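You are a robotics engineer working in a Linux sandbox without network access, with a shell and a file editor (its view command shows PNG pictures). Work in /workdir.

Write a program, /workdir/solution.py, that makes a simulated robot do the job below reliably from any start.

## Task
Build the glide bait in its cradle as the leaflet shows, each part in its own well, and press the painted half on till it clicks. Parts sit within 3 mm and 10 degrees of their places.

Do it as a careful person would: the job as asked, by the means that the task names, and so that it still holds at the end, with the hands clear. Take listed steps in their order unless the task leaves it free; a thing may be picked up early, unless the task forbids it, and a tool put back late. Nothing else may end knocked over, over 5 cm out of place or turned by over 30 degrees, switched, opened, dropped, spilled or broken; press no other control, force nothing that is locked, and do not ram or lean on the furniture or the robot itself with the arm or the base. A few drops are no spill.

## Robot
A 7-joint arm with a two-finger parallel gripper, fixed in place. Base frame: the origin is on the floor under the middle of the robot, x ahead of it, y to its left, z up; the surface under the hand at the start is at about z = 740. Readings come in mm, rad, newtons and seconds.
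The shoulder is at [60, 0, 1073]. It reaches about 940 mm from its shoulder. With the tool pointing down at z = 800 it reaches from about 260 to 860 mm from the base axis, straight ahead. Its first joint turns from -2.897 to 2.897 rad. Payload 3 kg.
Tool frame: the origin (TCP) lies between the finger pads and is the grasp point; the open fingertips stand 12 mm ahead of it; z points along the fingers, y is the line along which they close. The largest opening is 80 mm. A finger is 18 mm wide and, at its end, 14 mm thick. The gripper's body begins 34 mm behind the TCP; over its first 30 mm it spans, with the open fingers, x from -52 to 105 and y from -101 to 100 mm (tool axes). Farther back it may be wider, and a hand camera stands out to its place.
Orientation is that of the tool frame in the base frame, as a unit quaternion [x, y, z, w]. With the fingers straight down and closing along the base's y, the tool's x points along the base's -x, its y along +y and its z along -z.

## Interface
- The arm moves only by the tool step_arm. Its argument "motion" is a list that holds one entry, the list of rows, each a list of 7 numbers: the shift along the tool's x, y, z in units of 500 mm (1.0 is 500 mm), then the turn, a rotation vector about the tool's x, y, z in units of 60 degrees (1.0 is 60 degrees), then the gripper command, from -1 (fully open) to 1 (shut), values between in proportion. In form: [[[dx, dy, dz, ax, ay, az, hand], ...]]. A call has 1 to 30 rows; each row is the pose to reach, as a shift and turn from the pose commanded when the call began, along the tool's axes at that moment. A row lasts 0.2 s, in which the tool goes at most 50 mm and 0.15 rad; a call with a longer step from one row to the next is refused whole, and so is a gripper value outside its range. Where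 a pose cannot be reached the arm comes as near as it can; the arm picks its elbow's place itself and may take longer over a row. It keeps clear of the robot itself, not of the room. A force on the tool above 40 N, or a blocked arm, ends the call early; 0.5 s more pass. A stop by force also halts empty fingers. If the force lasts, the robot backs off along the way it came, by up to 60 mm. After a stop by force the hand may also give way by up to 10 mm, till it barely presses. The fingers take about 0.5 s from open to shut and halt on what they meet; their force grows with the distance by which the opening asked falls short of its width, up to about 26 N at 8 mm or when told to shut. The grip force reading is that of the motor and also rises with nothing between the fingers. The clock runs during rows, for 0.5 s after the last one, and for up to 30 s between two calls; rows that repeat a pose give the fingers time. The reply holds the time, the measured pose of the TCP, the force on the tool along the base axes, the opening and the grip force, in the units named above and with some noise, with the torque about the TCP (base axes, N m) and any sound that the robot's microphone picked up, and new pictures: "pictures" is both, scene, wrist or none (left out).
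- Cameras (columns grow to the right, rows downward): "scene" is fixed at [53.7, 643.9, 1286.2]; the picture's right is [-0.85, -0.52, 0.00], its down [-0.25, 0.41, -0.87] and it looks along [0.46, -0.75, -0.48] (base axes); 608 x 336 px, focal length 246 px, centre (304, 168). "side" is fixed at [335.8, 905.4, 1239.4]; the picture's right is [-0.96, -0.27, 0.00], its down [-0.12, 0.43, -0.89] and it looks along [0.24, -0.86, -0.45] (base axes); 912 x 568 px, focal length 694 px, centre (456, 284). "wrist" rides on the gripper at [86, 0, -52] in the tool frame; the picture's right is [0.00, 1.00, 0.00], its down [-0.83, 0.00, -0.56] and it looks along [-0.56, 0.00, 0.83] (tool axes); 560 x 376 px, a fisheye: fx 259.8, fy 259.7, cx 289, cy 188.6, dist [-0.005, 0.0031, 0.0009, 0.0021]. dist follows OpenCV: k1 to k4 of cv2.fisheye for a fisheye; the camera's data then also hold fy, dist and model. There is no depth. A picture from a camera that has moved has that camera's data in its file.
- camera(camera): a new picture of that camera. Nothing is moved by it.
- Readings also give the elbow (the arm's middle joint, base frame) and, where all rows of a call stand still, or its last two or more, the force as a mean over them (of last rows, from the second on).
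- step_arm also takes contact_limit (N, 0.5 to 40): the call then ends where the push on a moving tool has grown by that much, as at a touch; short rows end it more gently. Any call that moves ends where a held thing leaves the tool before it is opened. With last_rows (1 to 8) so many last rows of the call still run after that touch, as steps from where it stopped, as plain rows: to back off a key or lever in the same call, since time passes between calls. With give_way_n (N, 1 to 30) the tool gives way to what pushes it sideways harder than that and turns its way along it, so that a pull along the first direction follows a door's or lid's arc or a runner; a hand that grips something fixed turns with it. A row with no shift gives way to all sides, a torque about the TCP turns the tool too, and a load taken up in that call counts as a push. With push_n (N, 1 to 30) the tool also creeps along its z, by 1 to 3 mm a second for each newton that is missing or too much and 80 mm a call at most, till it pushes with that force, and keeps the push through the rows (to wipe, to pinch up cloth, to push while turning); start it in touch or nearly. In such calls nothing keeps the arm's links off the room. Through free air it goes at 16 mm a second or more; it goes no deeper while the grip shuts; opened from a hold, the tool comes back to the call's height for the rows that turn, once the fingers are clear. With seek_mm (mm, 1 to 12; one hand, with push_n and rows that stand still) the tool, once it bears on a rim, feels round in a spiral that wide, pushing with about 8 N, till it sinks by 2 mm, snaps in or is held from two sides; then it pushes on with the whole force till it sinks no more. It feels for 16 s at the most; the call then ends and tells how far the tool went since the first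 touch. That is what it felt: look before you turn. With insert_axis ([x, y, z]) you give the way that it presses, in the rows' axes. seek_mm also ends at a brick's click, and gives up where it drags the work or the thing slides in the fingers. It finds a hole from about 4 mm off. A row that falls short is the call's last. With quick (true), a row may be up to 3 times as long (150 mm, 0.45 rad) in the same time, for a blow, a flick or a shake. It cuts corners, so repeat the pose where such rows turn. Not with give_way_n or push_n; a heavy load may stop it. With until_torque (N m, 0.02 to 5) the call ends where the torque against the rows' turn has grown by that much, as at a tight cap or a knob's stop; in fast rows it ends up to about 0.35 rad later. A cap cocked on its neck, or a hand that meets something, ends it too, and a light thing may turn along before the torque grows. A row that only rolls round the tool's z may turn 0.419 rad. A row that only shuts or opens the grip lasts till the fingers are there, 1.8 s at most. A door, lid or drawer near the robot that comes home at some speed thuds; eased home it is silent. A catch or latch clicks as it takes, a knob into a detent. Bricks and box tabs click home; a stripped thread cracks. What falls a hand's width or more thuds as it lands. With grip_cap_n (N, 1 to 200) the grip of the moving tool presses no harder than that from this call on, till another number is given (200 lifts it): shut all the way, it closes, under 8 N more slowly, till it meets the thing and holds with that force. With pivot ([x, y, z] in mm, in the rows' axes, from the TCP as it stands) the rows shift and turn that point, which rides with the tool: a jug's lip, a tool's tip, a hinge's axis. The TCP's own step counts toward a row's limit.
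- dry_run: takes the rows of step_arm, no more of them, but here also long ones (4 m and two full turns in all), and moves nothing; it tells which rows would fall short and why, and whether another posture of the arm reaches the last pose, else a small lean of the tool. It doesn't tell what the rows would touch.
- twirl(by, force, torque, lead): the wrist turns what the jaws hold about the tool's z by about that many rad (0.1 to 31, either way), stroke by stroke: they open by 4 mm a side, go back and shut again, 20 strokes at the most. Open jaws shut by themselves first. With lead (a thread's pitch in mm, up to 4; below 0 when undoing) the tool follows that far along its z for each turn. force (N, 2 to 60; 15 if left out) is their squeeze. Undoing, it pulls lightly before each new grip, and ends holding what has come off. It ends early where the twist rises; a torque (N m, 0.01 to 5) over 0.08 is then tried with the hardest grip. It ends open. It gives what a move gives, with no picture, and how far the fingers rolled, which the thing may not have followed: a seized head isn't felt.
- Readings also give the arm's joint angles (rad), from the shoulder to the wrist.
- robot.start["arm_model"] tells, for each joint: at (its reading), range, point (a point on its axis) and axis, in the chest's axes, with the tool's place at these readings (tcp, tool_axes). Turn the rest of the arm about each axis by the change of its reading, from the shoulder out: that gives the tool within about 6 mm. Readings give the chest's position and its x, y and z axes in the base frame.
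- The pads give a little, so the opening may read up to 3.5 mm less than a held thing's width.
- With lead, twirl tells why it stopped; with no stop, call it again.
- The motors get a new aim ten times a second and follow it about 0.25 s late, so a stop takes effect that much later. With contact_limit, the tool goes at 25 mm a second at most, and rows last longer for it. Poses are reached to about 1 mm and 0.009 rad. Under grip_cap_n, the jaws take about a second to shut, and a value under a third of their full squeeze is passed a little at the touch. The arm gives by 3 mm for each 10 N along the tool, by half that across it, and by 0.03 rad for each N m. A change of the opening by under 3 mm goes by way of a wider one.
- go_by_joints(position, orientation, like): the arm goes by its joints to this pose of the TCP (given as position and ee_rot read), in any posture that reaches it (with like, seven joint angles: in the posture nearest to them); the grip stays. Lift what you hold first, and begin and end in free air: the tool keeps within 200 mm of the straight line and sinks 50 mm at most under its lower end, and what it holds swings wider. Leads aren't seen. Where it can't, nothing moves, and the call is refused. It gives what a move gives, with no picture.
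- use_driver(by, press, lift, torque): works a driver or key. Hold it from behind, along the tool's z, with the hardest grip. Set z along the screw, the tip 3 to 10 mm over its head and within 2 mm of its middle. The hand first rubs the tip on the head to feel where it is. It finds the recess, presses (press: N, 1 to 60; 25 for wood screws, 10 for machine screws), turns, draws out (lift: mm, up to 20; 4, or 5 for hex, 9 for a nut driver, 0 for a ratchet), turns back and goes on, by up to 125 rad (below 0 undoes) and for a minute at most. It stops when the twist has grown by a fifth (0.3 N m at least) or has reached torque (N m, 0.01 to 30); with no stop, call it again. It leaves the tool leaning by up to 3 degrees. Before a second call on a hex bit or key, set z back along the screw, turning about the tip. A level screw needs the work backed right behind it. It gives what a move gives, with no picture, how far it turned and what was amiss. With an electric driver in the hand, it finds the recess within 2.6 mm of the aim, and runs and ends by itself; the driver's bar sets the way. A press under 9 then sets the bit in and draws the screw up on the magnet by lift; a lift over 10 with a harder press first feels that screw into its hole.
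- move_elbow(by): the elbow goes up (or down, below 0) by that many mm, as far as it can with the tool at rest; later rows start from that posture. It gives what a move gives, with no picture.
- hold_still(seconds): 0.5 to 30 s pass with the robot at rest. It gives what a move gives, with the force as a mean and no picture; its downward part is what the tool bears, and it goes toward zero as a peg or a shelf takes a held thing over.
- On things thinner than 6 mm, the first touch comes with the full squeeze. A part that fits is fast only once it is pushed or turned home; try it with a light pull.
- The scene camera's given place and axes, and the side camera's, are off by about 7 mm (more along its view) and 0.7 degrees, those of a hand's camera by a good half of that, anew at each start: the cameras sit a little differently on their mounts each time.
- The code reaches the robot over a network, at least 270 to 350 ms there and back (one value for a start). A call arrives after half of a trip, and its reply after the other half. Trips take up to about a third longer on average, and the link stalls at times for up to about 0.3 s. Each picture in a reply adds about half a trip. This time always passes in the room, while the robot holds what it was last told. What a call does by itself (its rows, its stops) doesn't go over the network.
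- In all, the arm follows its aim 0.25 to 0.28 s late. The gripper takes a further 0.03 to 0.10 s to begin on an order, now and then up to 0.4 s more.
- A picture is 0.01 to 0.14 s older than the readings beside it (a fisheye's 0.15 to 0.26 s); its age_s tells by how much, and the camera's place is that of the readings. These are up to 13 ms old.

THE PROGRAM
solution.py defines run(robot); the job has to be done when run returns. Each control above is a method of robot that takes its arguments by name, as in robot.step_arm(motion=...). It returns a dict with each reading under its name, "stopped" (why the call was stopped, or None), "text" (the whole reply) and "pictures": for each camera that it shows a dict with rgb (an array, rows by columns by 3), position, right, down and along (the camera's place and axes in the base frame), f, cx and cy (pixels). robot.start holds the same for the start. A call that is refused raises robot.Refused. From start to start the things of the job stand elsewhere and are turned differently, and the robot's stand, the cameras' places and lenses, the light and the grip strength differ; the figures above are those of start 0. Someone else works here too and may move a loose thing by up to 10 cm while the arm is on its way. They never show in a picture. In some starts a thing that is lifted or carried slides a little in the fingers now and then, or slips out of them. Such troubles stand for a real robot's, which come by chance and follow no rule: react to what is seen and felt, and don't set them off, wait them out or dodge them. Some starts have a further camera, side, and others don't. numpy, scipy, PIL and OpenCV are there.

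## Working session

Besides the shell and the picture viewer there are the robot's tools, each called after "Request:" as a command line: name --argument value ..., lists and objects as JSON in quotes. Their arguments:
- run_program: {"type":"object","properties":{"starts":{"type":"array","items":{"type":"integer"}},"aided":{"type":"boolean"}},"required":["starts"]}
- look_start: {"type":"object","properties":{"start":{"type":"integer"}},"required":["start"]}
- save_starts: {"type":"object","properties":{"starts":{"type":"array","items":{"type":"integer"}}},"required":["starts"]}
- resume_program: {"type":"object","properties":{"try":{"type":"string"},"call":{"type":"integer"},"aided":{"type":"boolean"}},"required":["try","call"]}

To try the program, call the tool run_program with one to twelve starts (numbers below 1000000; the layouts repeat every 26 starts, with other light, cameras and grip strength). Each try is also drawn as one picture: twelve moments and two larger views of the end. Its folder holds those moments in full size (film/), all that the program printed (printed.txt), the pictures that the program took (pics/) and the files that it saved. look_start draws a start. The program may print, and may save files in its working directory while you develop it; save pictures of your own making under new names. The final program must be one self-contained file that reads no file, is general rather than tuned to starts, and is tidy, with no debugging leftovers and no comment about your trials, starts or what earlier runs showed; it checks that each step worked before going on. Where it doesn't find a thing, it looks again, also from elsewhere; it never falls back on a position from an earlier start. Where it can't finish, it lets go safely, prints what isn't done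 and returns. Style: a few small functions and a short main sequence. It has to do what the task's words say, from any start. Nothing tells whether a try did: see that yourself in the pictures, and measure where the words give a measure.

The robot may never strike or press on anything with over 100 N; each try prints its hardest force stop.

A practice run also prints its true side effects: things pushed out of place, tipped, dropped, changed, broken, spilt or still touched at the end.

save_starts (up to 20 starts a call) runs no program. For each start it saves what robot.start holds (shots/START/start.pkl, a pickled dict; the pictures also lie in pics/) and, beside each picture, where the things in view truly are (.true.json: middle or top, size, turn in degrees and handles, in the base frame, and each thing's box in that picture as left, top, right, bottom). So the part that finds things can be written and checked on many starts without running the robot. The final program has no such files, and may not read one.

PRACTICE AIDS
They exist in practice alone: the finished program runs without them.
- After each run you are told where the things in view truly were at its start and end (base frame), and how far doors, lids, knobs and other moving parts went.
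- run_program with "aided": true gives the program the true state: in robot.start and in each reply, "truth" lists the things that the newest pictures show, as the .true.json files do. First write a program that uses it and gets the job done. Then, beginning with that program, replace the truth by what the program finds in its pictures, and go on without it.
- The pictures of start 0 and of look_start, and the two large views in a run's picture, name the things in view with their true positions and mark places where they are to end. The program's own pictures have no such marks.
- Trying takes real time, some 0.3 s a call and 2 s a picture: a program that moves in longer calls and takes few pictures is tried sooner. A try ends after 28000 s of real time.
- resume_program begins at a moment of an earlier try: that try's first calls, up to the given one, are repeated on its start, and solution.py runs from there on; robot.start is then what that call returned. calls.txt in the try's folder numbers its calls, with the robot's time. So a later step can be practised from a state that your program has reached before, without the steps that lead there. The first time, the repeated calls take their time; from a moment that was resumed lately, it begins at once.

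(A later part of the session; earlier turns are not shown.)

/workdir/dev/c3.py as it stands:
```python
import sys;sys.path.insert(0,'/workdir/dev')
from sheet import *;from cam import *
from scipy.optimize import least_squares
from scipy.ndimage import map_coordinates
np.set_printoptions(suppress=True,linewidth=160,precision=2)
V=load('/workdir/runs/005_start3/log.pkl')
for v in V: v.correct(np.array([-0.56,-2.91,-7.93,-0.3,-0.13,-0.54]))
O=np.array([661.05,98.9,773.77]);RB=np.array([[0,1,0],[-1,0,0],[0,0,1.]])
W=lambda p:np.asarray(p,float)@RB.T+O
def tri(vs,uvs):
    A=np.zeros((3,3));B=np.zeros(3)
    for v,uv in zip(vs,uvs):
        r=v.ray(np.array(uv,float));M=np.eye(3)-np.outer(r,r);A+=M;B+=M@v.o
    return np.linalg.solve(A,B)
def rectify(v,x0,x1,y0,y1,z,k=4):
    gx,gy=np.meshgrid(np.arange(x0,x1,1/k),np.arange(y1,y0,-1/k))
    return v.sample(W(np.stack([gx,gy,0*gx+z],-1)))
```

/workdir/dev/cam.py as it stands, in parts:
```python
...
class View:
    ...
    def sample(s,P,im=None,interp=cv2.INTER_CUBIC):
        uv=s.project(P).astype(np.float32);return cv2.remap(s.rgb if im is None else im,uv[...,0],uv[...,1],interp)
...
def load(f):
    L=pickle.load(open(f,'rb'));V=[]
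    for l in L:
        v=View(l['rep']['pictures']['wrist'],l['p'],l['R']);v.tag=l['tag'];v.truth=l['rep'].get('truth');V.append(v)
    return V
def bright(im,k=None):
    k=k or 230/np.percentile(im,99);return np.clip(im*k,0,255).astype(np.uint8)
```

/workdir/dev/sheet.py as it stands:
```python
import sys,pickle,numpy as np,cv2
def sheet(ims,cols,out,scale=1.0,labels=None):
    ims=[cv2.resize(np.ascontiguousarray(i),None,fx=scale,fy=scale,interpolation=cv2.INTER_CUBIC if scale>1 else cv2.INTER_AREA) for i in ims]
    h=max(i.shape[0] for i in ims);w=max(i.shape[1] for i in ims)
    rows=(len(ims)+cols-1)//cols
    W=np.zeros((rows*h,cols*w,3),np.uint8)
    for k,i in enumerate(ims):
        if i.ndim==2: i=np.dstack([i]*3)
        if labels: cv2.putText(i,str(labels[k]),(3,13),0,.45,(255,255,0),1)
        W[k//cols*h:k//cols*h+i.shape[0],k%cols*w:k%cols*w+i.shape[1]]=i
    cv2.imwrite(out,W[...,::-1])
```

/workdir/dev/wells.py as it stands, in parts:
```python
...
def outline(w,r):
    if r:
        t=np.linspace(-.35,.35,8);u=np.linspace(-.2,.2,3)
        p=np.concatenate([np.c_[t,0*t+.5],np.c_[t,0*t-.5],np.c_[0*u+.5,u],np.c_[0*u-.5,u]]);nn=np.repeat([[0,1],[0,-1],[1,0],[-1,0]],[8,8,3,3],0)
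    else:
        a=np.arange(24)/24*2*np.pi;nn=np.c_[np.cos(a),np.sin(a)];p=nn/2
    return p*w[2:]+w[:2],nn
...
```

Request:
run_program --starts '[3]'

```text
start 3: the program ran to its end; ended at 210 s after 132 calls; force stops 0; side effects: none; picture: runs/007_start3/film.png
truly, at the start (base frame, mm): lower bait half middle [661.0, 99.0, 765.0], turned -90.0 degrees; grey lead weight middle [608.0, -188.0, 758.0], turned 126.0 degrees; grey lead weight middle [734.0, -97.0, 758.0], turned 109.0 degrees; grey lead weight middle [562.0, -307.0, 749.0], turned 116.0 degrees; grey lead weight middle [637.0, -151.0, 758.0], turned -178.0 degrees; brass rattle middle [803.0, 133.0, 749.0], turned 156.0 degrees; brass rattle middle [669.0, -191.0, 758.0], turned -160.0 degrees; brass rattle middle [601.0, -261.0, 758.0], turned -93.0 degrees; blue dowel middle [558.0, -82.0, 758.0], turned -40.0 degrees; blue dowel middle [778.0, -117.0, 758.0], turned -49.0 degrees; short hook hanger middle [569.0, -230.0, 754.0], turned -170.0 degrees; short hook hanger middle [574.0, -370.0, 749.0], turned -60.0 degrees; long line tie middle [780.0, -289.0, 750.0], turned 104.0 degrees; green back fin middle [676.0, 483.0, 748.0], turned -85.0 degrees; yellow back fin middle [567.0, 440.0, 754.0], turned 161.0 degrees; red belly fin middle [557.0, 306.0, 754.0], turned 174.0 degrees
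truly, at the end (base frame, mm): lower bait half middle [661.0, 99.0, 765.0], turned -90.0 degrees; grey lead weight middle [608.0, -188.0, 758.0], turned 126.0 degrees; grey lead weight middle [734.0, -97.0, 758.0], turned 109.0 degrees; grey lead weight middle [562.0, -307.0, 749.0], turned 116.0 degrees; grey lead weight middle [637.0, -151.0, 758.0], turned -178.0 degrees; brass rattle middle [803.0, 133.0, 749.0], turned 156.0 degrees; brass rattle middle [669.0, -191.0, 758.0], turned -160.0 degrees; brass rattle middle [601.0, -261.0, 758.0], turned -93.0 degrees; blue dowel middle [558.0, -82.0, 758.0], turned -40.0 degrees; blue dowel middle [778.0, -117.0, 758.0], turned -49.0 degrees; short hook hanger middle [569.0, -230.0, 754.0], turned -170.0 degrees; short hook hanger middle [574.0, -370.0, 749.0], turned -60.0 degrees; long line tie middle [780.0, -289.0, 750.0], turned 104.0 degrees; green back fin middle [676.0, 483.0, 748.0], turned -85.0 degrees; yellow back fin middle [567.0, 440.0, 754.0], turned 161.0 degrees; red belly fin middle [557.0, 306.0, 754.0], turned 174.0 degrees
lean56 t6.1 p[360.4   1.  775.2] e[0.4 1.  0.2] [-0.1   0.21  0.05] F[-1.0, -0.1, -1.0] o0.2 g24.9  
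touch 56 [359.1   0.1 758. ] [ 0.83 -0.   -0.56] [-0.11, -0.03, 0.34]
lean48 t15.2 p[360.2   1.1 775.4] e[0.2 1.1 0.4] [0.05 0.31 0.1 ] F[-0.5, -0.5, -1.2] o0.2 g24.8  
touch 48 [360.    0.9 754.7] [ 0.74  0.   -0.67] [-0.02, -0.09, 0.07]
lean-30 t34.8 p[360.7   0.  794.7] e[ 0.7 -0.  -0.3] [-0.01 -0.23  0.1 ] F[-0.4, 0.4, 0.1] o0.2 g24.8  
touch -30 [359.2  -3.2 757. ] [-0.5  -0.01 -0.87] [-0.39, -0.11, 0.03]
lean-40 t47.3 p[357.6  -3.2 807.2] e[-2.4 -3.2 12.2] [0.3  0.21 0.27] F[-0.1, -0.2, 0.8] o0.2 g25.2  
touch -40 [359.4  -3.2 763.4] [-0.64 -0.01 -0.77] [-0.35, -0.1, 0.89]
plain (-0.4 -1.6 0.0) (0.4 0.5 0.1) (0.4 0.4 0.1) (0.1 -0.9 0.2) (0.0 0.5 -0.7) (-0.4 0.8 -9.2)
plain (0.5 -0.6 -0.1) (-0.3 -0.0 0.2) (0.0 0.9 -0.1) (-0.3 -0.1 0.0) (-0.3 -0.1 -0.1) (-0.2 -0.3 -8.0)
plain (-0.5 -0.3 1.5) (0.5 -0.3 0.1) (0.4 -0.3 0.2) (0.3 -0.3 -1.0) (-0.9 0.1 0.1) (0.2 0.2 -8.0)
plain (-1.2 -0.0 0.8) (-0.1 0.3 -0.6) (0.8 -0.2 0.5) (-0.2 0.3 0.6) (0.5 -0.2 -0.8) (-0.0 -1.3 -8.8)
plain (0.5 2.0 -1.7) (-0.1 -0.8 0.7) (0.1 0.4 0.6) (-0.3 -0.6 -0.6) (0.1 0.4 0.8) (-0.1 -0.2 -7.1)
dither (-0.7 -0.7 0.3) (0.5 -1.2 -1.5) (1.2 0.2 -0.4) (-0.9 -0.6 0.5) (-0.4 0.1 -0.2) (-0.3 0.5 -8.6)
dither (2.0 -0.1 0.4) (0.4 -0.4 0.5) (0.3 -0.7 -1.2) (0.2 0.3 0.8) (-0.2 0.0 0.3) (-0.2 0.0 -8.2)
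dither (-0.7 -0.8 -0.7) (1.3 2.1 -0.3) (-0.9 -0.2 0.7) (0.5 0.7 0.0) (0.3 -0.6 0.4) (0.7 -0.1 -8.0)
dither (0.4 -0.2 -1.4) (1.1 1.1 0.7) (-0.7 -0.4 -0.4) (0.7 -0.2 0.5) (0.2 0.4 0.7) (-0.3 0.7 -7.6)
dither (0.4 0.3 0.1) (-0.0 -0.6 -0.6) (0.1 -1.1 0.1) (0.8 1.2 0.5) (-0.6 -0.4 0.1) (-0.6 -0.7 -8.2)
descend (-0.2 -0.7 11.4) (0.1 0.4 8.5) (-0.1 0.5 6.5) (-0.3 -0.1 2.5) (0.1 -0.3 -0.7) (0.3 -0.6 -7.9)
descend (-1.0 -0.5 11.8) (-0.0 -0.2 8.7) (0.3 -0.1 6.6) (0.3 -0.3 2.3) (-0.9 0.3 0.7) (-0.0 0.8 -7.9)
descend (0.3 -0.3 10.5) (0.1 -0.5 9.6) (0.0 -0.5 7.5) (-1.2 0.0 2.8) (0.0 -0.3 -0.7) (0.2 0.2 -8.3)
descend (0.5 -1.2 11.2) (1.0 1.0 8.9) (-0.6 0.1 6.4) (-0.7 0.0 3.3) (1.0 -0.2 0.2) (1.1 0.0 -8.4)
descend (-1.4 -0.3 11.2) (0.1 -0.1 9.8) (0.5 -0.1 5.9) (0.4 -0.1 3.0) (0.4 0.1 -0.5) (0.1 0.5 -9.1)
```

```bash
cd /workdir; cat > dev/fins.py <<'E'
import sys;sys.path.insert(0,'dev')
from c3 import *
from scipy.optimize import minimize
def plane(c,yaw,x):
    R=Rot.from_rotvec(np.radians([x[0],x[1],0])).as_matrix()@Rot.from_euler('z',yaw,degrees=True).as_matrix();return np.array(c)+[0,0,x[2]],R
def rect(v,o,R,h,k,z=0):
    gx,gy=np.meshgrid(np.arange(-h,h,1/k),np.arange(h,-h,-1/k));return v.sample(np.stack([gx,gy,0*gx+z],-1)@R.T+o)
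ims=[];out={}
for n,c,yaw,h in [('red',(556,306,754),174,26),('yellow',(566,440,754),161,30),('green',(675,483,748),-85,30),('tail',(541,372,751),0,48)]:
    vs=[v for v in V if v.tag==n];vs=vs[3:5]+[V[28],V[29],V[35]] if n=='tail' else vs
    def cost(x):
        o,R=plane(c,yaw,x);I=[np.log(rect(v,o,R,h,3).astype(np.float32)+10) for v in vs]
        I=[i[...,:2].mean(2) for i in I];I=[np.minimum(cv2.GaussianBlur(i,(0,0),sg)-cv2.GaussianBlur(i,(0,0),3*sg),0) for i in I]
        return -np.mean(np.prod([np.minimum(-i,.2)**.4 for i in I],0))
    sg=2;S=sorted((cost([a,b,z]),a,b,z) for a in range(-20,21,8) for b in range(-20,21,8) for z in (-2,0,2))
    x=S[0][1:]
    for sg in (2,1): x=minimize(cost,x,method='Nelder-Mead',options=dict(initial_simplex=np.vstack([x,x+np.diag([3,3,1])]),xatol=.05,fatol=1)).x
    o,R=plane(c,yaw,x);print(n,x,np.hypot(*x[:2]));out[n]=(o,R)
    for z in (0,8):
        im=bright(np.median([rect(v,o,R,h,200/h,z) for v in vs],0))
        for t in range(-40,41,10): q=int(200+t*200/h);cv2.line(im,(q,0),(q,400),(90,90,90));cv2.line(im,(0,q),(400,q),(90,90,90))
        ims.append(im)
sheet(ims[::2]+ims[1::2],4,'/tmp/a.png');pickle.dump(out,open('dev/planes.pkl','wb'))
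E
time python3 dev/fins.py
```

```text
red [-18.97   1.04   2.57] 18.99856973428641
yellow [15.06 -7.16  2.76] 16.678645383442323
green [-15.03  12.53   2.65] 19.56744724866472
tail [1.14 6.5  5.45] 6.595230977491216
real	1m32.061s
user	1m16.640s
sys	0m13.097s
```

View /tmp/a.png

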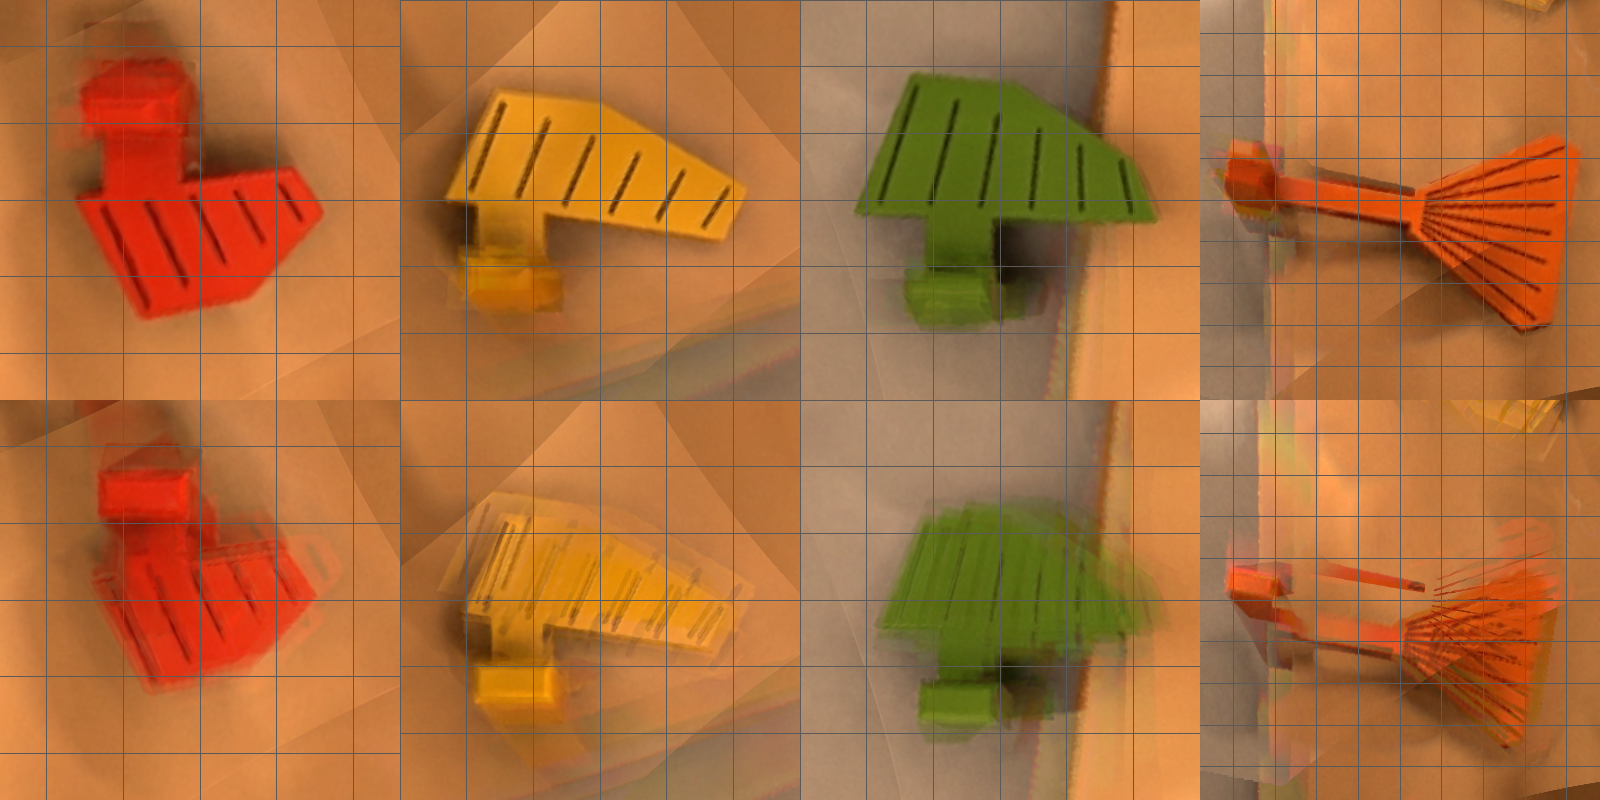

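```bash
cd /workdir; mkdir -p src; cat > src/10_data.py <<'E'
"""Builds the glide bait in its cradle.

The hand camera is calibrated on the wells of the lower half.  Every part is then found in a survey, located by
fitting its edges in several close pictures, stood up first if it lies, checked in the fingers, set into its well
and checked again.  Lengths are in mm, angles in degrees; a pose is a 4 x 4 matrix.
"""
from functools import cached_property

import cv2
import numpy as np
from numpy.linalg import inv, norm
from scipy.spatial.transform import Rotation as Rot

# ------------------------------------------------------------------------------------------------- the kit
# Bait frame: on the lower half's flat face, x to the tail, y to the back.  A part's frame lies in its peg's middle.
LEAFLET = [("weight", -80, -13), ("weight", -40, -15), ("weight", -20, -15), ("weight", 20, -14),
           ("rattle", -60, 5), ("rattle", 0, 5), ("rattle", 40, -2), ("dowel", -98, -1), ("dowel", 80, -4),
           ("hanger", -60, -20), ("hanger", 0, -20), ("tie", -118, -4),
           ("green fin", -40, 17), ("yellow fin", 20, 14), ("red fin", 60, -14), ("tail fin", 108.4, -5)]
OUTLINE = np.array([
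    (-144.8, -4), (-143.8, -6.2), (-141, -8.7), (-132, -13.5), (-115, -20.8), (-96, -26.6), (-87, -28.2),
    (-56, -29.8), (-29, -30.1), (-2, -29.5), (25, -28.2), (39, -26.5), (72, -21.6), (100, -18.4), (130, -14),
    (140.5, -11.2), (144.2, -8.3), (145.5, -4.4), (144.2, -0.7), (139.4, 2.1), (127, 4.2), (105, 6.9), (73, 11.9),
    (61, 14.4), (33, 21.2), (16, 24.1), (0, 26), (-19, 27.6), (-34, 28.1), (-49, 27.2), (-70, 23.8), (-93, 19.6),
    (-112, 15.4), (-123, 12.5), (-130, 9.8), (-137, 5.5), (-141, 2), (-144.2, -1.8)])
RADII = {"weight": 6, "rattle": 6, "dowel": 4}
WIRES = {"hanger": ((0, -3), (0, -17.6)), "tie": ((-6, 0), (-33.4, 0))}      # the wire's root, the eye's middle
PLATES = {
    "green fin": [(5, 3), (5, 12.2), (29.7, 12), (26, 20.5), (8.2, 32.4), (-7, 34), (-15.6, 13), (-5, 12.5), (-5, 3)],
    "yellow fin": [(5, 3), (5, 10.5), (31.6, 6.4), (35.1, 14.1), (13.2, 27), (-2.2, 28.9), (-9.7, 12.7), (-5, 12),
                   (-5, 3)],
    "red fin": [(-5, -3), (-5, -12.6), (-8.6, -13.4), (0.3, -29.3), (13.9, -26.4), (23.4, -15.1), (19.5, -9.5),
                (5, -11.3), (5, -3)],
    "tail fin": [(6, -3), (40, -3), (40, -5), (70, -23.7), (76.5, -21.3), (76.5, 21.3), (70, 23.7), (40, 5), (40, 3),
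                 (6, 3)]}
PLATE_Z, WIRE_Z, WIRE_R, EYE_R, CHAMFER, HALF_THICK = (0.2, 1.8), 1.0, 0.7, 3.7, 1.1, 16

# Bench frame: the bait frame of a lower half that sits in the cradle.  Boxes are (x0, x1, y0, y1, top).
TABLE_Z, BOARD_Z, CRADLE_Z = -39.4, -30.4, -16
BOARD, CRADLE = (-366, 366, -47, 226, BOARD_Z), (-160, 160, -43.5, 36.5, CRADLE_Z)
BLOCKS = [(-328, -294, 166, 174, -21), (-232, -204, 166, 174, -21), (-321, -286, 68, 84, -21),
          (-225, -210, 63, 72, -21), (196, 206, 55, 63, -21), (244, 254, 55, 63, -21), (277, 287, 23, 34, -21),
          (46, 55, 73, 130, -22.4), (-74, -65, 73, 130, -22.4), (46, 55, 163, 222, -22.4), (-74, -65, 163, 222, -22.4)]
POSTS = [(-148.6, -3.7), (-89, 24), (-88.5, -32.5), (89.5, 13.5), (90, -24), (149.3, -3.7)]
LEAFLET_Y, LEAFLET_SLOPE, BIN_TOP = 262, 2.0, 45

# Tool frame.
TIP, FINGER_HALF, FINGER_THICK = 12.4, 9, 14
DOWN = np.diag([-1., 1., -1.])
UP = np.array([0., 0., 1.])


class Trouble(Exception):
    """A step did not work out."""


# ------------------------------------------------------------------------------------------------- geometry
def pose(p=(0, 0, 0), R=np.eye(3)):
    T = np.eye(4)
    T[:3, :3], T[:3, 3] = R, p
    return T


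def rot(x=0., y=0., z=0.):
    return Rot.from_rotvec([x, y, z], degrees=True).as_matrix()


def rotvec(R):
    return Rot.from_matrix(R[:3, :3]).as_rotvec(degrees=True)


def apply(T, points):
    return np.asarray(points, float) @ T[:3, :3].T + T[:3, 3]


def unit(v):
    return v / (norm(v, axis=-1, keepdims=True) + 1e-12)


def angle(a, b):
    return np.degrees(np.arccos(np.clip(np.sum(unit(a) * unit(b), -1), -1, 1)))


def swing(a, b):
    """The shortest turn that takes direction a to direction b."""
    axis = np.cross(a, b)
    return rot(*(unit(axis if norm(axis) > 1e-9 else np.cross(a, [0.6, 0.8, 0])) * angle(a, b)))


def heading(T):
    return np.degrees(np.arctan2(T[1, 0], T[0, 0]))


def raised(T, by):
    return pose(by * UP) @ T


def at_height(xy, z):
    xy = np.asarray(xy, float)
    return np.concatenate([xy, np.full(xy.shape[:-1] + (1,), float(z))], -1)


def circle(radius, n, middle=(0, 0)):
    a = (np.arange(n) + 0.5) * 2 * np.pi / n
    return radius * np.c_[np.cos(a), np.sin(a)] + middle


def rectangle(x0, x1, y0, y1):
    return np.array([(x0, y0), (x1, y0), (x1, y1), (x0, y1)], float)


def grid(*ranges):
    return np.stack(np.meshgrid(*ranges, indexing="ij"), -1).reshape(-1, len(ranges))


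def box_points(low, high, step):
    """Points on the surface of a box."""
    points = grid(*[np.linspace(a, b, int(np.ceil((b - a) / step)) + 1) for a, b in zip(low, high)])
    return points[(np.isclose(points, low) | np.isclose(points, high)).any(1)]


def behind_box(points, eye, low, high):
    """Which points the box hides from the eye."""
    way = eye - points + 1e-9
    t0, t1 = (np.asarray(low) - points) / way, (np.asarray(high) - points) / way
    return np.maximum(np.minimum(t0, t1).max(1), 0) < np.minimum(np.maximum(t0, t1).min(1), 1)


def inside(polygon, xy):
    a, b = polygon[:, None], np.roll(polygon, -1, 0)[:, None]
    spans = (a[..., 1] > xy[:, 1]) != (b[..., 1] > xy[:, 1])
    cross = a[..., 0] + (xy[:, 1] - a[..., 1]) * (b[..., 0] - a[..., 0]) / (b[..., 1] - a[..., 1] + 1e-12)
    return (spans & (xy[:, 0] < cross)).sum(0) % 2 == 1


E
cat > src/20_shape.py <<'E'
# ------------------------------------------------------------------------------------------------- shapes
class Shape:
    """A thing as points on its edges.  Each row: point, tangent, the two faces' normals, tube radius, length and
    whether the edge counts only where it is the outline."""

    def __init__(self, step):
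        self.step, self.rows, self.core, self.plate = step, np.zeros((0, 15)), None, None

    def line(self, a, b, face=UP, other=UP, radius=0., rim=False):
        length = norm(b - a)
        n = max(1, round(length / self.step))
        rest = np.r_[(b - a) / length, face, other, radius, length / n, rim]
        self.rows = np.vstack([self.rows] + [np.r_[a + (b - a) * (k + 0.5) / n, rest] for k in range(n)])

    def loop(self, xy, z, slopes=(90, 90), rim=False, closed=True):
        """A level edge round an anticlockwise polygon, between faces whose normals rise by the given slopes."""
        points = at_height(xy, z)
        for a, b in zip(points if closed else points[:-1], np.roll(points, -1, 0)):
            out = unit(np.cross(b - a, UP))
            self.line(a, b, *[out * np.cos(s) + UP * np.sin(s) for s in np.radians(slopes)], rim=rim)

    def tube(self, points, radius):
        for a, b in zip(points[:-1], points[1:]):
            self.line(a, b, radius=radius)
            self.line(a, b, radius=-radius)

    @property
    def points(self):
        return self.rows[:, :3]

    def edges(self, T, eye):
        """Points, tangents and seen lengths of the edges that show from the eye when the thing stands at T."""
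        eye = apply(inv(T), eye)
        P, tangent, face, other, (radius, length, rim) = (*np.split(self.rows[:, :12], 4, 1), self.rows[:, 12:].T)
        ray = unit(eye - P)
        across = np.cross(tangent, ray)
        P = P + radius[:, None] * unit(across)
        a, b = np.sum(face * ray, 1) > 0, np.sum(other * ray, 1) > 0
        shows = (radius != 0) | np.where(rim > 0, a != b, a | b)
        if self.core is not None:
            shows &= ~behind_box(P, eye, -self.core, self.core)
        if self.plate is not None:
            reach = (np.mean(PLATE_Z) - P[:, 2]) / ray[:, 2]
            shows &= (reach * abs(ray[:, 2]) < 1) | ~inside(self.plate, (P + ray * reach[:, None])[:, :2])
        return apply(T, P[shows]), tangent[shows] @ T[:3, :3].T, (length * norm(across, axis=1))[shows]


def part_shape(kind):
    shape, c = Shape(1.6), CHAMFER
    if kind in RADII:
        r = RADII[kind]
        outer, inner = circle(r, 4 * r), circle(r - c, 4 * r)
        shape.tube(np.array([(0, 0, c - 9.), (0, 0, 9 - c)]), r)
    else:
        outer, inner = rectangle(-6, 6, -3, 3), rectangle(c - 6, 6 - c, c - 3, 3 - c)
        shape.core = np.array([5.7, 2.7, 9 - c])
        for x, y in outer:
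            shape.line(np.array([x, y, c - 9]), np.array([x, y, 9 - c]), (np.sign(x), 0, 0), (0, np.sign(y), 0))
    for end in (1, -1):
        shape.loop(inner, end * 9, (end * 90, end * 45))
        shape.loop(outer, end * (9 - c), (end * 45, 0))
    if kind in WIRES:
        root, middle = np.array(WIRES[kind], float)
        shape.tube(at_height([root, middle + unit(root - middle) * (EYE_R + WIRE_R)], WIRE_Z), WIRE_R)
        shape.tube(at_height(circle(EYE_R, 14, middle)[np.arange(15) % 14], WIRE_Z), WIRE_R)
    if kind in PLATES:
        shape.plate = np.array(PLATES[kind], float)
        for z, slope in zip(PLATE_Z, (-90, 90)):
            shape.loop(shape.plate, z, (slope, 0), rim=True, closed=False)
    return shape


def well_outline(kind, x, y):
    return circle(RADII[kind] + 0.3, 20, (x, y)) if kind in RADII else rectangle(x - 6.3, x + 6.3, y - 3.3, y + 3.3)


def face_shape(wells):
    """The lower half's face with the given wells open."""
    shape = Shape(2.5)
    shape.loop(OUTLINE, 0)
    for well in wells:
        shape.loop(well_outline(*well), 0)
    return shape


def cradle_shape():
    shape = Shape(4)
    shape.loop(OUTLINE, CRADLE_Z)
    shape.loop(rectangle(*CRADLE[:4]), CRADLE_Z, (90, 0), rim=True)
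    return shape


SHAPES = {kind: part_shape(kind) for kind in {well[0] for well in LEAFLET}}


E
cat > src/30_view.py <<'E'
# ------------------------------------------------------------------------------------------------- pictures
class View:
    """A picture of the hand camera.  `mount` is the camera's correction, shared by all views."""

    def __init__(self, picture, tool, opening, mount):
        self.rgb, self.tool, self.opening, self.mount = picture["rgb"], tool, opening, mount
        self.focal = np.array([picture["f"], picture["fy"]])
        self.centre, self.dist = np.array([picture["cx"], picture["cy"]]), np.array(picture["dist"])
        axes = np.array([picture["right"], picture["down"], picture["along"]]).T
        self.given = pose(tool[:3, 3], Rot.from_matrix(axes).as_matrix())

    @property
    def camera(self):
        return self.given @ self.mount

    @property
    def eye(self):
        return self.camera[:3, 3]

    def project(self, points):
        q = apply(inv(self.camera), points)
        r = np.hypot(q[..., 0], q[..., 1]) + 1e-9
        off_axis = np.arctan2(r, q[..., 2])
        bent = off_axis * np.polyval(np.r_[self.dist[::-1], 1], off_axis ** 2)
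        return q[..., :2] * (bent / r)[..., None] * self.focal + self.centre

    def sees(self, points, between_fingers=False):
        """Which points lie in the picture and are not hidden by the hand."""
        uv = self.project(points)
        ok = (uv[..., 1] > 4) & (norm(uv - self.centre, axis=-1) < 262)
        local, eye = apply(inv(self.tool), points), apply(inv(self.tool), self.eye)
        x, z = (FINGER_HALF + 1, TIP + 1) if not between_fingers else (24, -30)
        ok &= (local[..., 0] - eye[0]) * (z - eye[2]) > (local[..., 2] - eye[2]) * (x - eye[0])
        if between_fingers:
            for side in (1, -1):
                y0, y1 = sorted([side * (self.opening / 2 + 0.2), side * (self.opening / 2 + FINGER_THICK + 3)])
                ok &= ~behind_box(local, eye, (-FINGER_HALF - 0.5, y0, -40), (FINGER_HALF + 0.5, y1, TIP + 0.5))
        return ok

    def sample(self, image, points):
        """The values of an image (of any scale) where the points, a 2-D array of them, show."""
        scale = image.shape[0] / self.rgb.shape[0]
        return lookup(image, (self.project(points) + 0.5) * scale - 0.5)

    @cached_property
    def tensor(self):
        """Products of the relative colour gradients, at twice the picture's scale."""
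        image = cv2.resize(self.rgb.astype(np.float32), None, fx=2, fy=2, interpolation=cv2.INTER_CUBIC)
        image = cv2.GaussianBlur(image, (0, 0), 1.1)
        level = 4 * (cv2.GaussianBlur(image, (0, 0), 7) + 12)
        gx, gy = cv2.Sobel(image, -1, 1, 0) / level, cv2.Sobel(image, -1, 0, 1) / level
        return np.dstack([cv2.transform(g, np.ones((1, 3))) for g in (gx * gx, gx * gy, gy * gy)])

    def edge_strength(self, uv, normals):
        """The squared relative gradient along the normals, less that across them."""
        J = lookup(self.tensor, uv * 2 + 0.5)
        nx, ny = normals[..., 0], normals[..., 1]
        along = J[..., 0] * nx * nx + 2 * J[..., 1] * nx * ny + J[..., 2] * ny * ny
        return np.maximum(3 * along - 2 * (J[..., 0] + J[..., 2]), 0)


def lookup(image, uv):
    uv = uv.astype(np.float32)
    return cv2.remap(image, uv[..., 0], uv[..., 1], cv2.INTER_LINEAR, borderMode=cv2.BORDER_REPLICATE)


def edginess(strength):
    """0 to 1: how surely a squared gradient is an edge."""
    return strength / (strength + 0.05 ** 2)


def seen_edges(shape, T, view, hidden=None, held=False):
    """The shape's edges in a picture: points, pixels, normals, pixels moved per mm of shift, lengths in pixels."""
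    P, tangent, length = shape.edges(T, view.eye)
    keep = view.sees(P, held) if hidden is None else view.sees(P, held) & ~hidden(P, view.eye)
    P, tangent, length = P[keep], tangent[keep], length[keep]
    uv = view.project(P[:, None] + 0.1 * np.eye(4, 3, -1))
    slope = (uv[:, 1:] - uv[:, :1]) / 0.1
    normals = unit(np.einsum("nk,nkd->nd", tangent, slope))[:, ::-1] * (1, -1)
    pull = np.einsum("nkd,nd->nk", slope, normals)
    return P, uv[:, 0], normals, pull, length * norm(pull, axis=1)


def edge_offsets(view, uv, normals, reach):
    """How far along its normal each point is drawn by the edges within about `reach` pixels, and how firmly."""
    steps = np.linspace(-2.5, 2.5, int(11 + 3 * reach)) * reach
    strength = view.edge_strength(uv[:, None] + normals[:, None] * steps[:, None], normals[:, None])
    kernel = np.exp(-0.5 * (steps / reach) ** 2)
    weights = strength * kernel
    offsets = weights @ steps / (weights.sum(1) + 1e-9)
    return offsets * (1 + 0.7 / reach ** 2), edginess(weights.sum(1) / kernel.sum() * max(1, reach / 1.5))


def fit(shape, T, views, reaches=(3, 2, 1.4, 1), spread=(30,) * 6, calibrate=False, **sight):
    """Moves the pose T till the shape's edges lie on those of the pictures.  `spread` tells how far (mm, degrees,
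    along the thing's own axes) T may be off.  With `calibrate` the camera's mount is fitted too."""
    first, size = T, 12 if calibrate else 6
    prior = np.r_[1 / np.square(spread), [0.01] * 6][:size]
    for reach in np.repeat(reaches, 3):
        H, g = np.diag(prior), np.zeros(size)
        back = inv(T) @ first
        g[:6] = prior[:6] * np.r_[back[:3, 3], rotvec(back)]
        for view in views:
            P, uv, normals, pull, length = seen_edges(shape, T, view, **sight)
            if len(P) < 4:
                continue
            offsets, firm = edge_offsets(view, uv, normals, reach)
            J = np.hstack([sign * np.hstack([pull @ F[:3, :3], np.radians(np.cross(P - F[:3, 3], pull) @ F[:3, :3])])
                           for sign, F in ((1, T), (-1, view.camera))[:size // 6]])
            weights = firm * length / 6 / (reach ** 2 + offsets ** 2)
            H, g = H + J.T * weights @ J, g + J.T * weights @ offsets
        step = np.linalg.solve(H, g)
        T = T @ pose(step[:3], rot(*step[3:6]))
        if calibrate:
            views[0].mount[:] = views[0].mount @ pose(step[6:9], rot(*step[9:]))
    return T


def match(shape, T, views, **sight):
    """How much of the shape's edges the pictures bear out: the share, and the length in pixels."""
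    found, total = 0, 1e-9
    for view in views:
        _, uv, normals, _, length = seen_edges(shape, T, view, **sight)
        if len(uv):
            found += edginess(view.edge_strength(uv[:, None], normals[:, None]))[:, 0] @ length
            total += length.sum()
    return found / total, total


E
cat > dev/ns.py <<'E'
"""loads the src pieces into one namespace for offline work"""
import glob,sys,pickle,os
sys.path.insert(0,'/workdir/dev')
for _f in sorted(glob.glob('/workdir/src/*.py')): exec(compile(open(_f).read(),_f,'exec'))
from sheet import sheet
np.set_printoptions(suppress=True,linewidth=170,precision=2)
def bright(im,k=None):
    k=k or 230/np.percentile(im,99);return np.clip(im*k,0,255).astype(np.uint8)
def new_mount(): return pose([0,42.0,-92.3])@np.eye(4)
def overlay(view,items,centre,half=None,n=240,**sight):
    c=view.project(np.array(centre,float)); half=half or 45
    k=n/(2*half); M=np.array([[k,0,n/2-k*c[0]],[0,k,n/2-k*c[1]]])
    im=bright(cv2.warpAffine(view.rgb,M,(n,n),flags=cv2.INTER_CUBIC))
    for shape,T,col in items:
        uv=seen_edges(shape,T,view,**sight)[1]
        for q in uv*k+M[:,2]: cv2.circle(im,tuple((q*8).astype(int).tolist()),6,col,-1,cv2.LINE_AA,3)
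    return im
def old_views(f,mount):
    V=[]
    for l in pickle.load(open(f,'rb')):
        pic=l['rep']['pictures']['wrist'];v=View(pic,pose(l['p'],l['R']),80,mount);v.tag=l['tag']
        v.given=pose(pic['position'],v.given[:3,:3]);V.append(v)
    return V
E
cat > dev/model.py <<'E'
exec(open('/workdir/dev/ns.py').read())
import time
mount=np.eye(4);V=old_views('runs/005_start3/log.pkl',mount)
L=[v for v in V if v.tag=='lower'];face=face_shape(LEAFLET)
t=time.time();T=fit(face,pose([661,99,773],rot(z=-90)),L,(8,5,3,2,1.4,1,1),calibrate=True)
print(time.time()-t,T[:3,3],rotvec(T),mount[:3,3],rotvec(mount),match(face,T,L))
for v in L: del v.tensor
planes=pickle.load(open('dev/planes.pkl','rb'))
def P0(n,xy,yaw=0): o,R=planes[n];return pose(o,R)@pose([*xy,-1.8],rot(z=yaw))
init={'red':('red fin',P0('red',(-7.4,13.7))),'yellow':('yellow fin',P0('yellow',(-13.2,-12.5))),'green':('green fin',P0('green',(-6,-15))),'tail':('tail fin',P0('tail',(-35.3,4),-9))}
for tag,kind,c,yaw,R,off in [('hanger23','hanger',(568,-230.5,754),-170,rot(x=23),(0,9.5,0)),('hanger0','hanger',(573,-370.5,749),-60,rot(),(0,9.5,0)),('tie','tie',(779,-289.5,750),104,rot(y=-26),(16,0,0)),('weight','weight',(636,-151.5,758),0,rot(),(0,0,0)),('rattle','rattle',(600,-261.5,758),0,rot(),(0,0,0)),('dowel','dowel',(557,-82.5,758),0,rot(),(0,0,0))]:
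    init[tag]=(kind,pose(c,rot(z=yaw)@R)@pose(off))
ims=[];res={}
for tag,(kind,T) in init.items():
    vs=[v for v in V if v.tag==tag];vs=vs[3:6]+[V[28],V[29],V[35]] if tag=='tail' else vs
    T=fit(SHAPES[kind],T,vs,(4,3,2,1.4,1,1));res[tag]=(kind,T,[V.index(v) for v in vs])
    print(tag,T[:3,3],'up',T[2,:3],'tilt %.1f'%angle(T[:3,2],UP),np.round(match(SHAPES[kind],T,vs),2))
    c=apply(T,SHAPES[kind].points.mean(0))
    ims+=[overlay(v,[(SHAPES[kind],T,(0,255,255))],c,100 if tag=='tail' else 65 if 'fin' in kind else 42,280) for v in (vs[0],vs[2],vs[4])]
    for v in vs: del v.tensor
sheet(ims,6,'/tmp/a.png');pickle.dump((mount,res),open('dev/res3.pkl','wb'))
E
python3 dev/model.py
```

```text
2.4263837337493896 [661.01  98.9  773.72] [ -0.14  -0.11 -90.03] [-0.48 -3.05 -7.97] [-0.34 -0.15 -0.57] (np.float64(0.9784717828114667), np.float64(20950.42275060714))
red [562.27 292.01 759.27] up [-0.01  0.32  0.95] tilt 18.5 [   0.84 2595.88]
yellow [582.51 447.01 759.21] up [-0.03 -0.31  0.95] tilt 18.1 [   0.84 2910.19]
green [659.55 488.04 750.78] up [ 0.25 -0.23  0.94] tilt 19.9 [   0.84 2930.65]
tail [505.12 376.04 758.92] up [-0.12 -0.01  0.99] tilt 6.8 [   0.89 2863.81]
hanger23 [ 569.37 -238.81  759.03] up [-0.    0.39  0.92] tilt 23.2 [   0.75 2339.5 ]
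hanger0 [ 580.94 -366.28  750.36] up [-0.01  0.01  1.  ] tilt 0.5 [   0.7  2438.02]
tie [ 776.   -275.37  757.8 ] up [ 0.45 -0.09  0.89] tilt 27.5 [   0.8  1994.17]
weight [ 635.97 -151.67  758.91] up [ 0.01 -0.01  1.  ] tilt 0.8 [   0.81 1449.47]
rattle [ 599.91 -261.47  759.17] up [0.01 0.01 1.  ] tilt 0.9 [   0.9  1482.86]
dowel [556.97 -82.67 759.08] up [ 0.01 -0.    1.  ] tilt 0.5 [  0.89 981.49]
```

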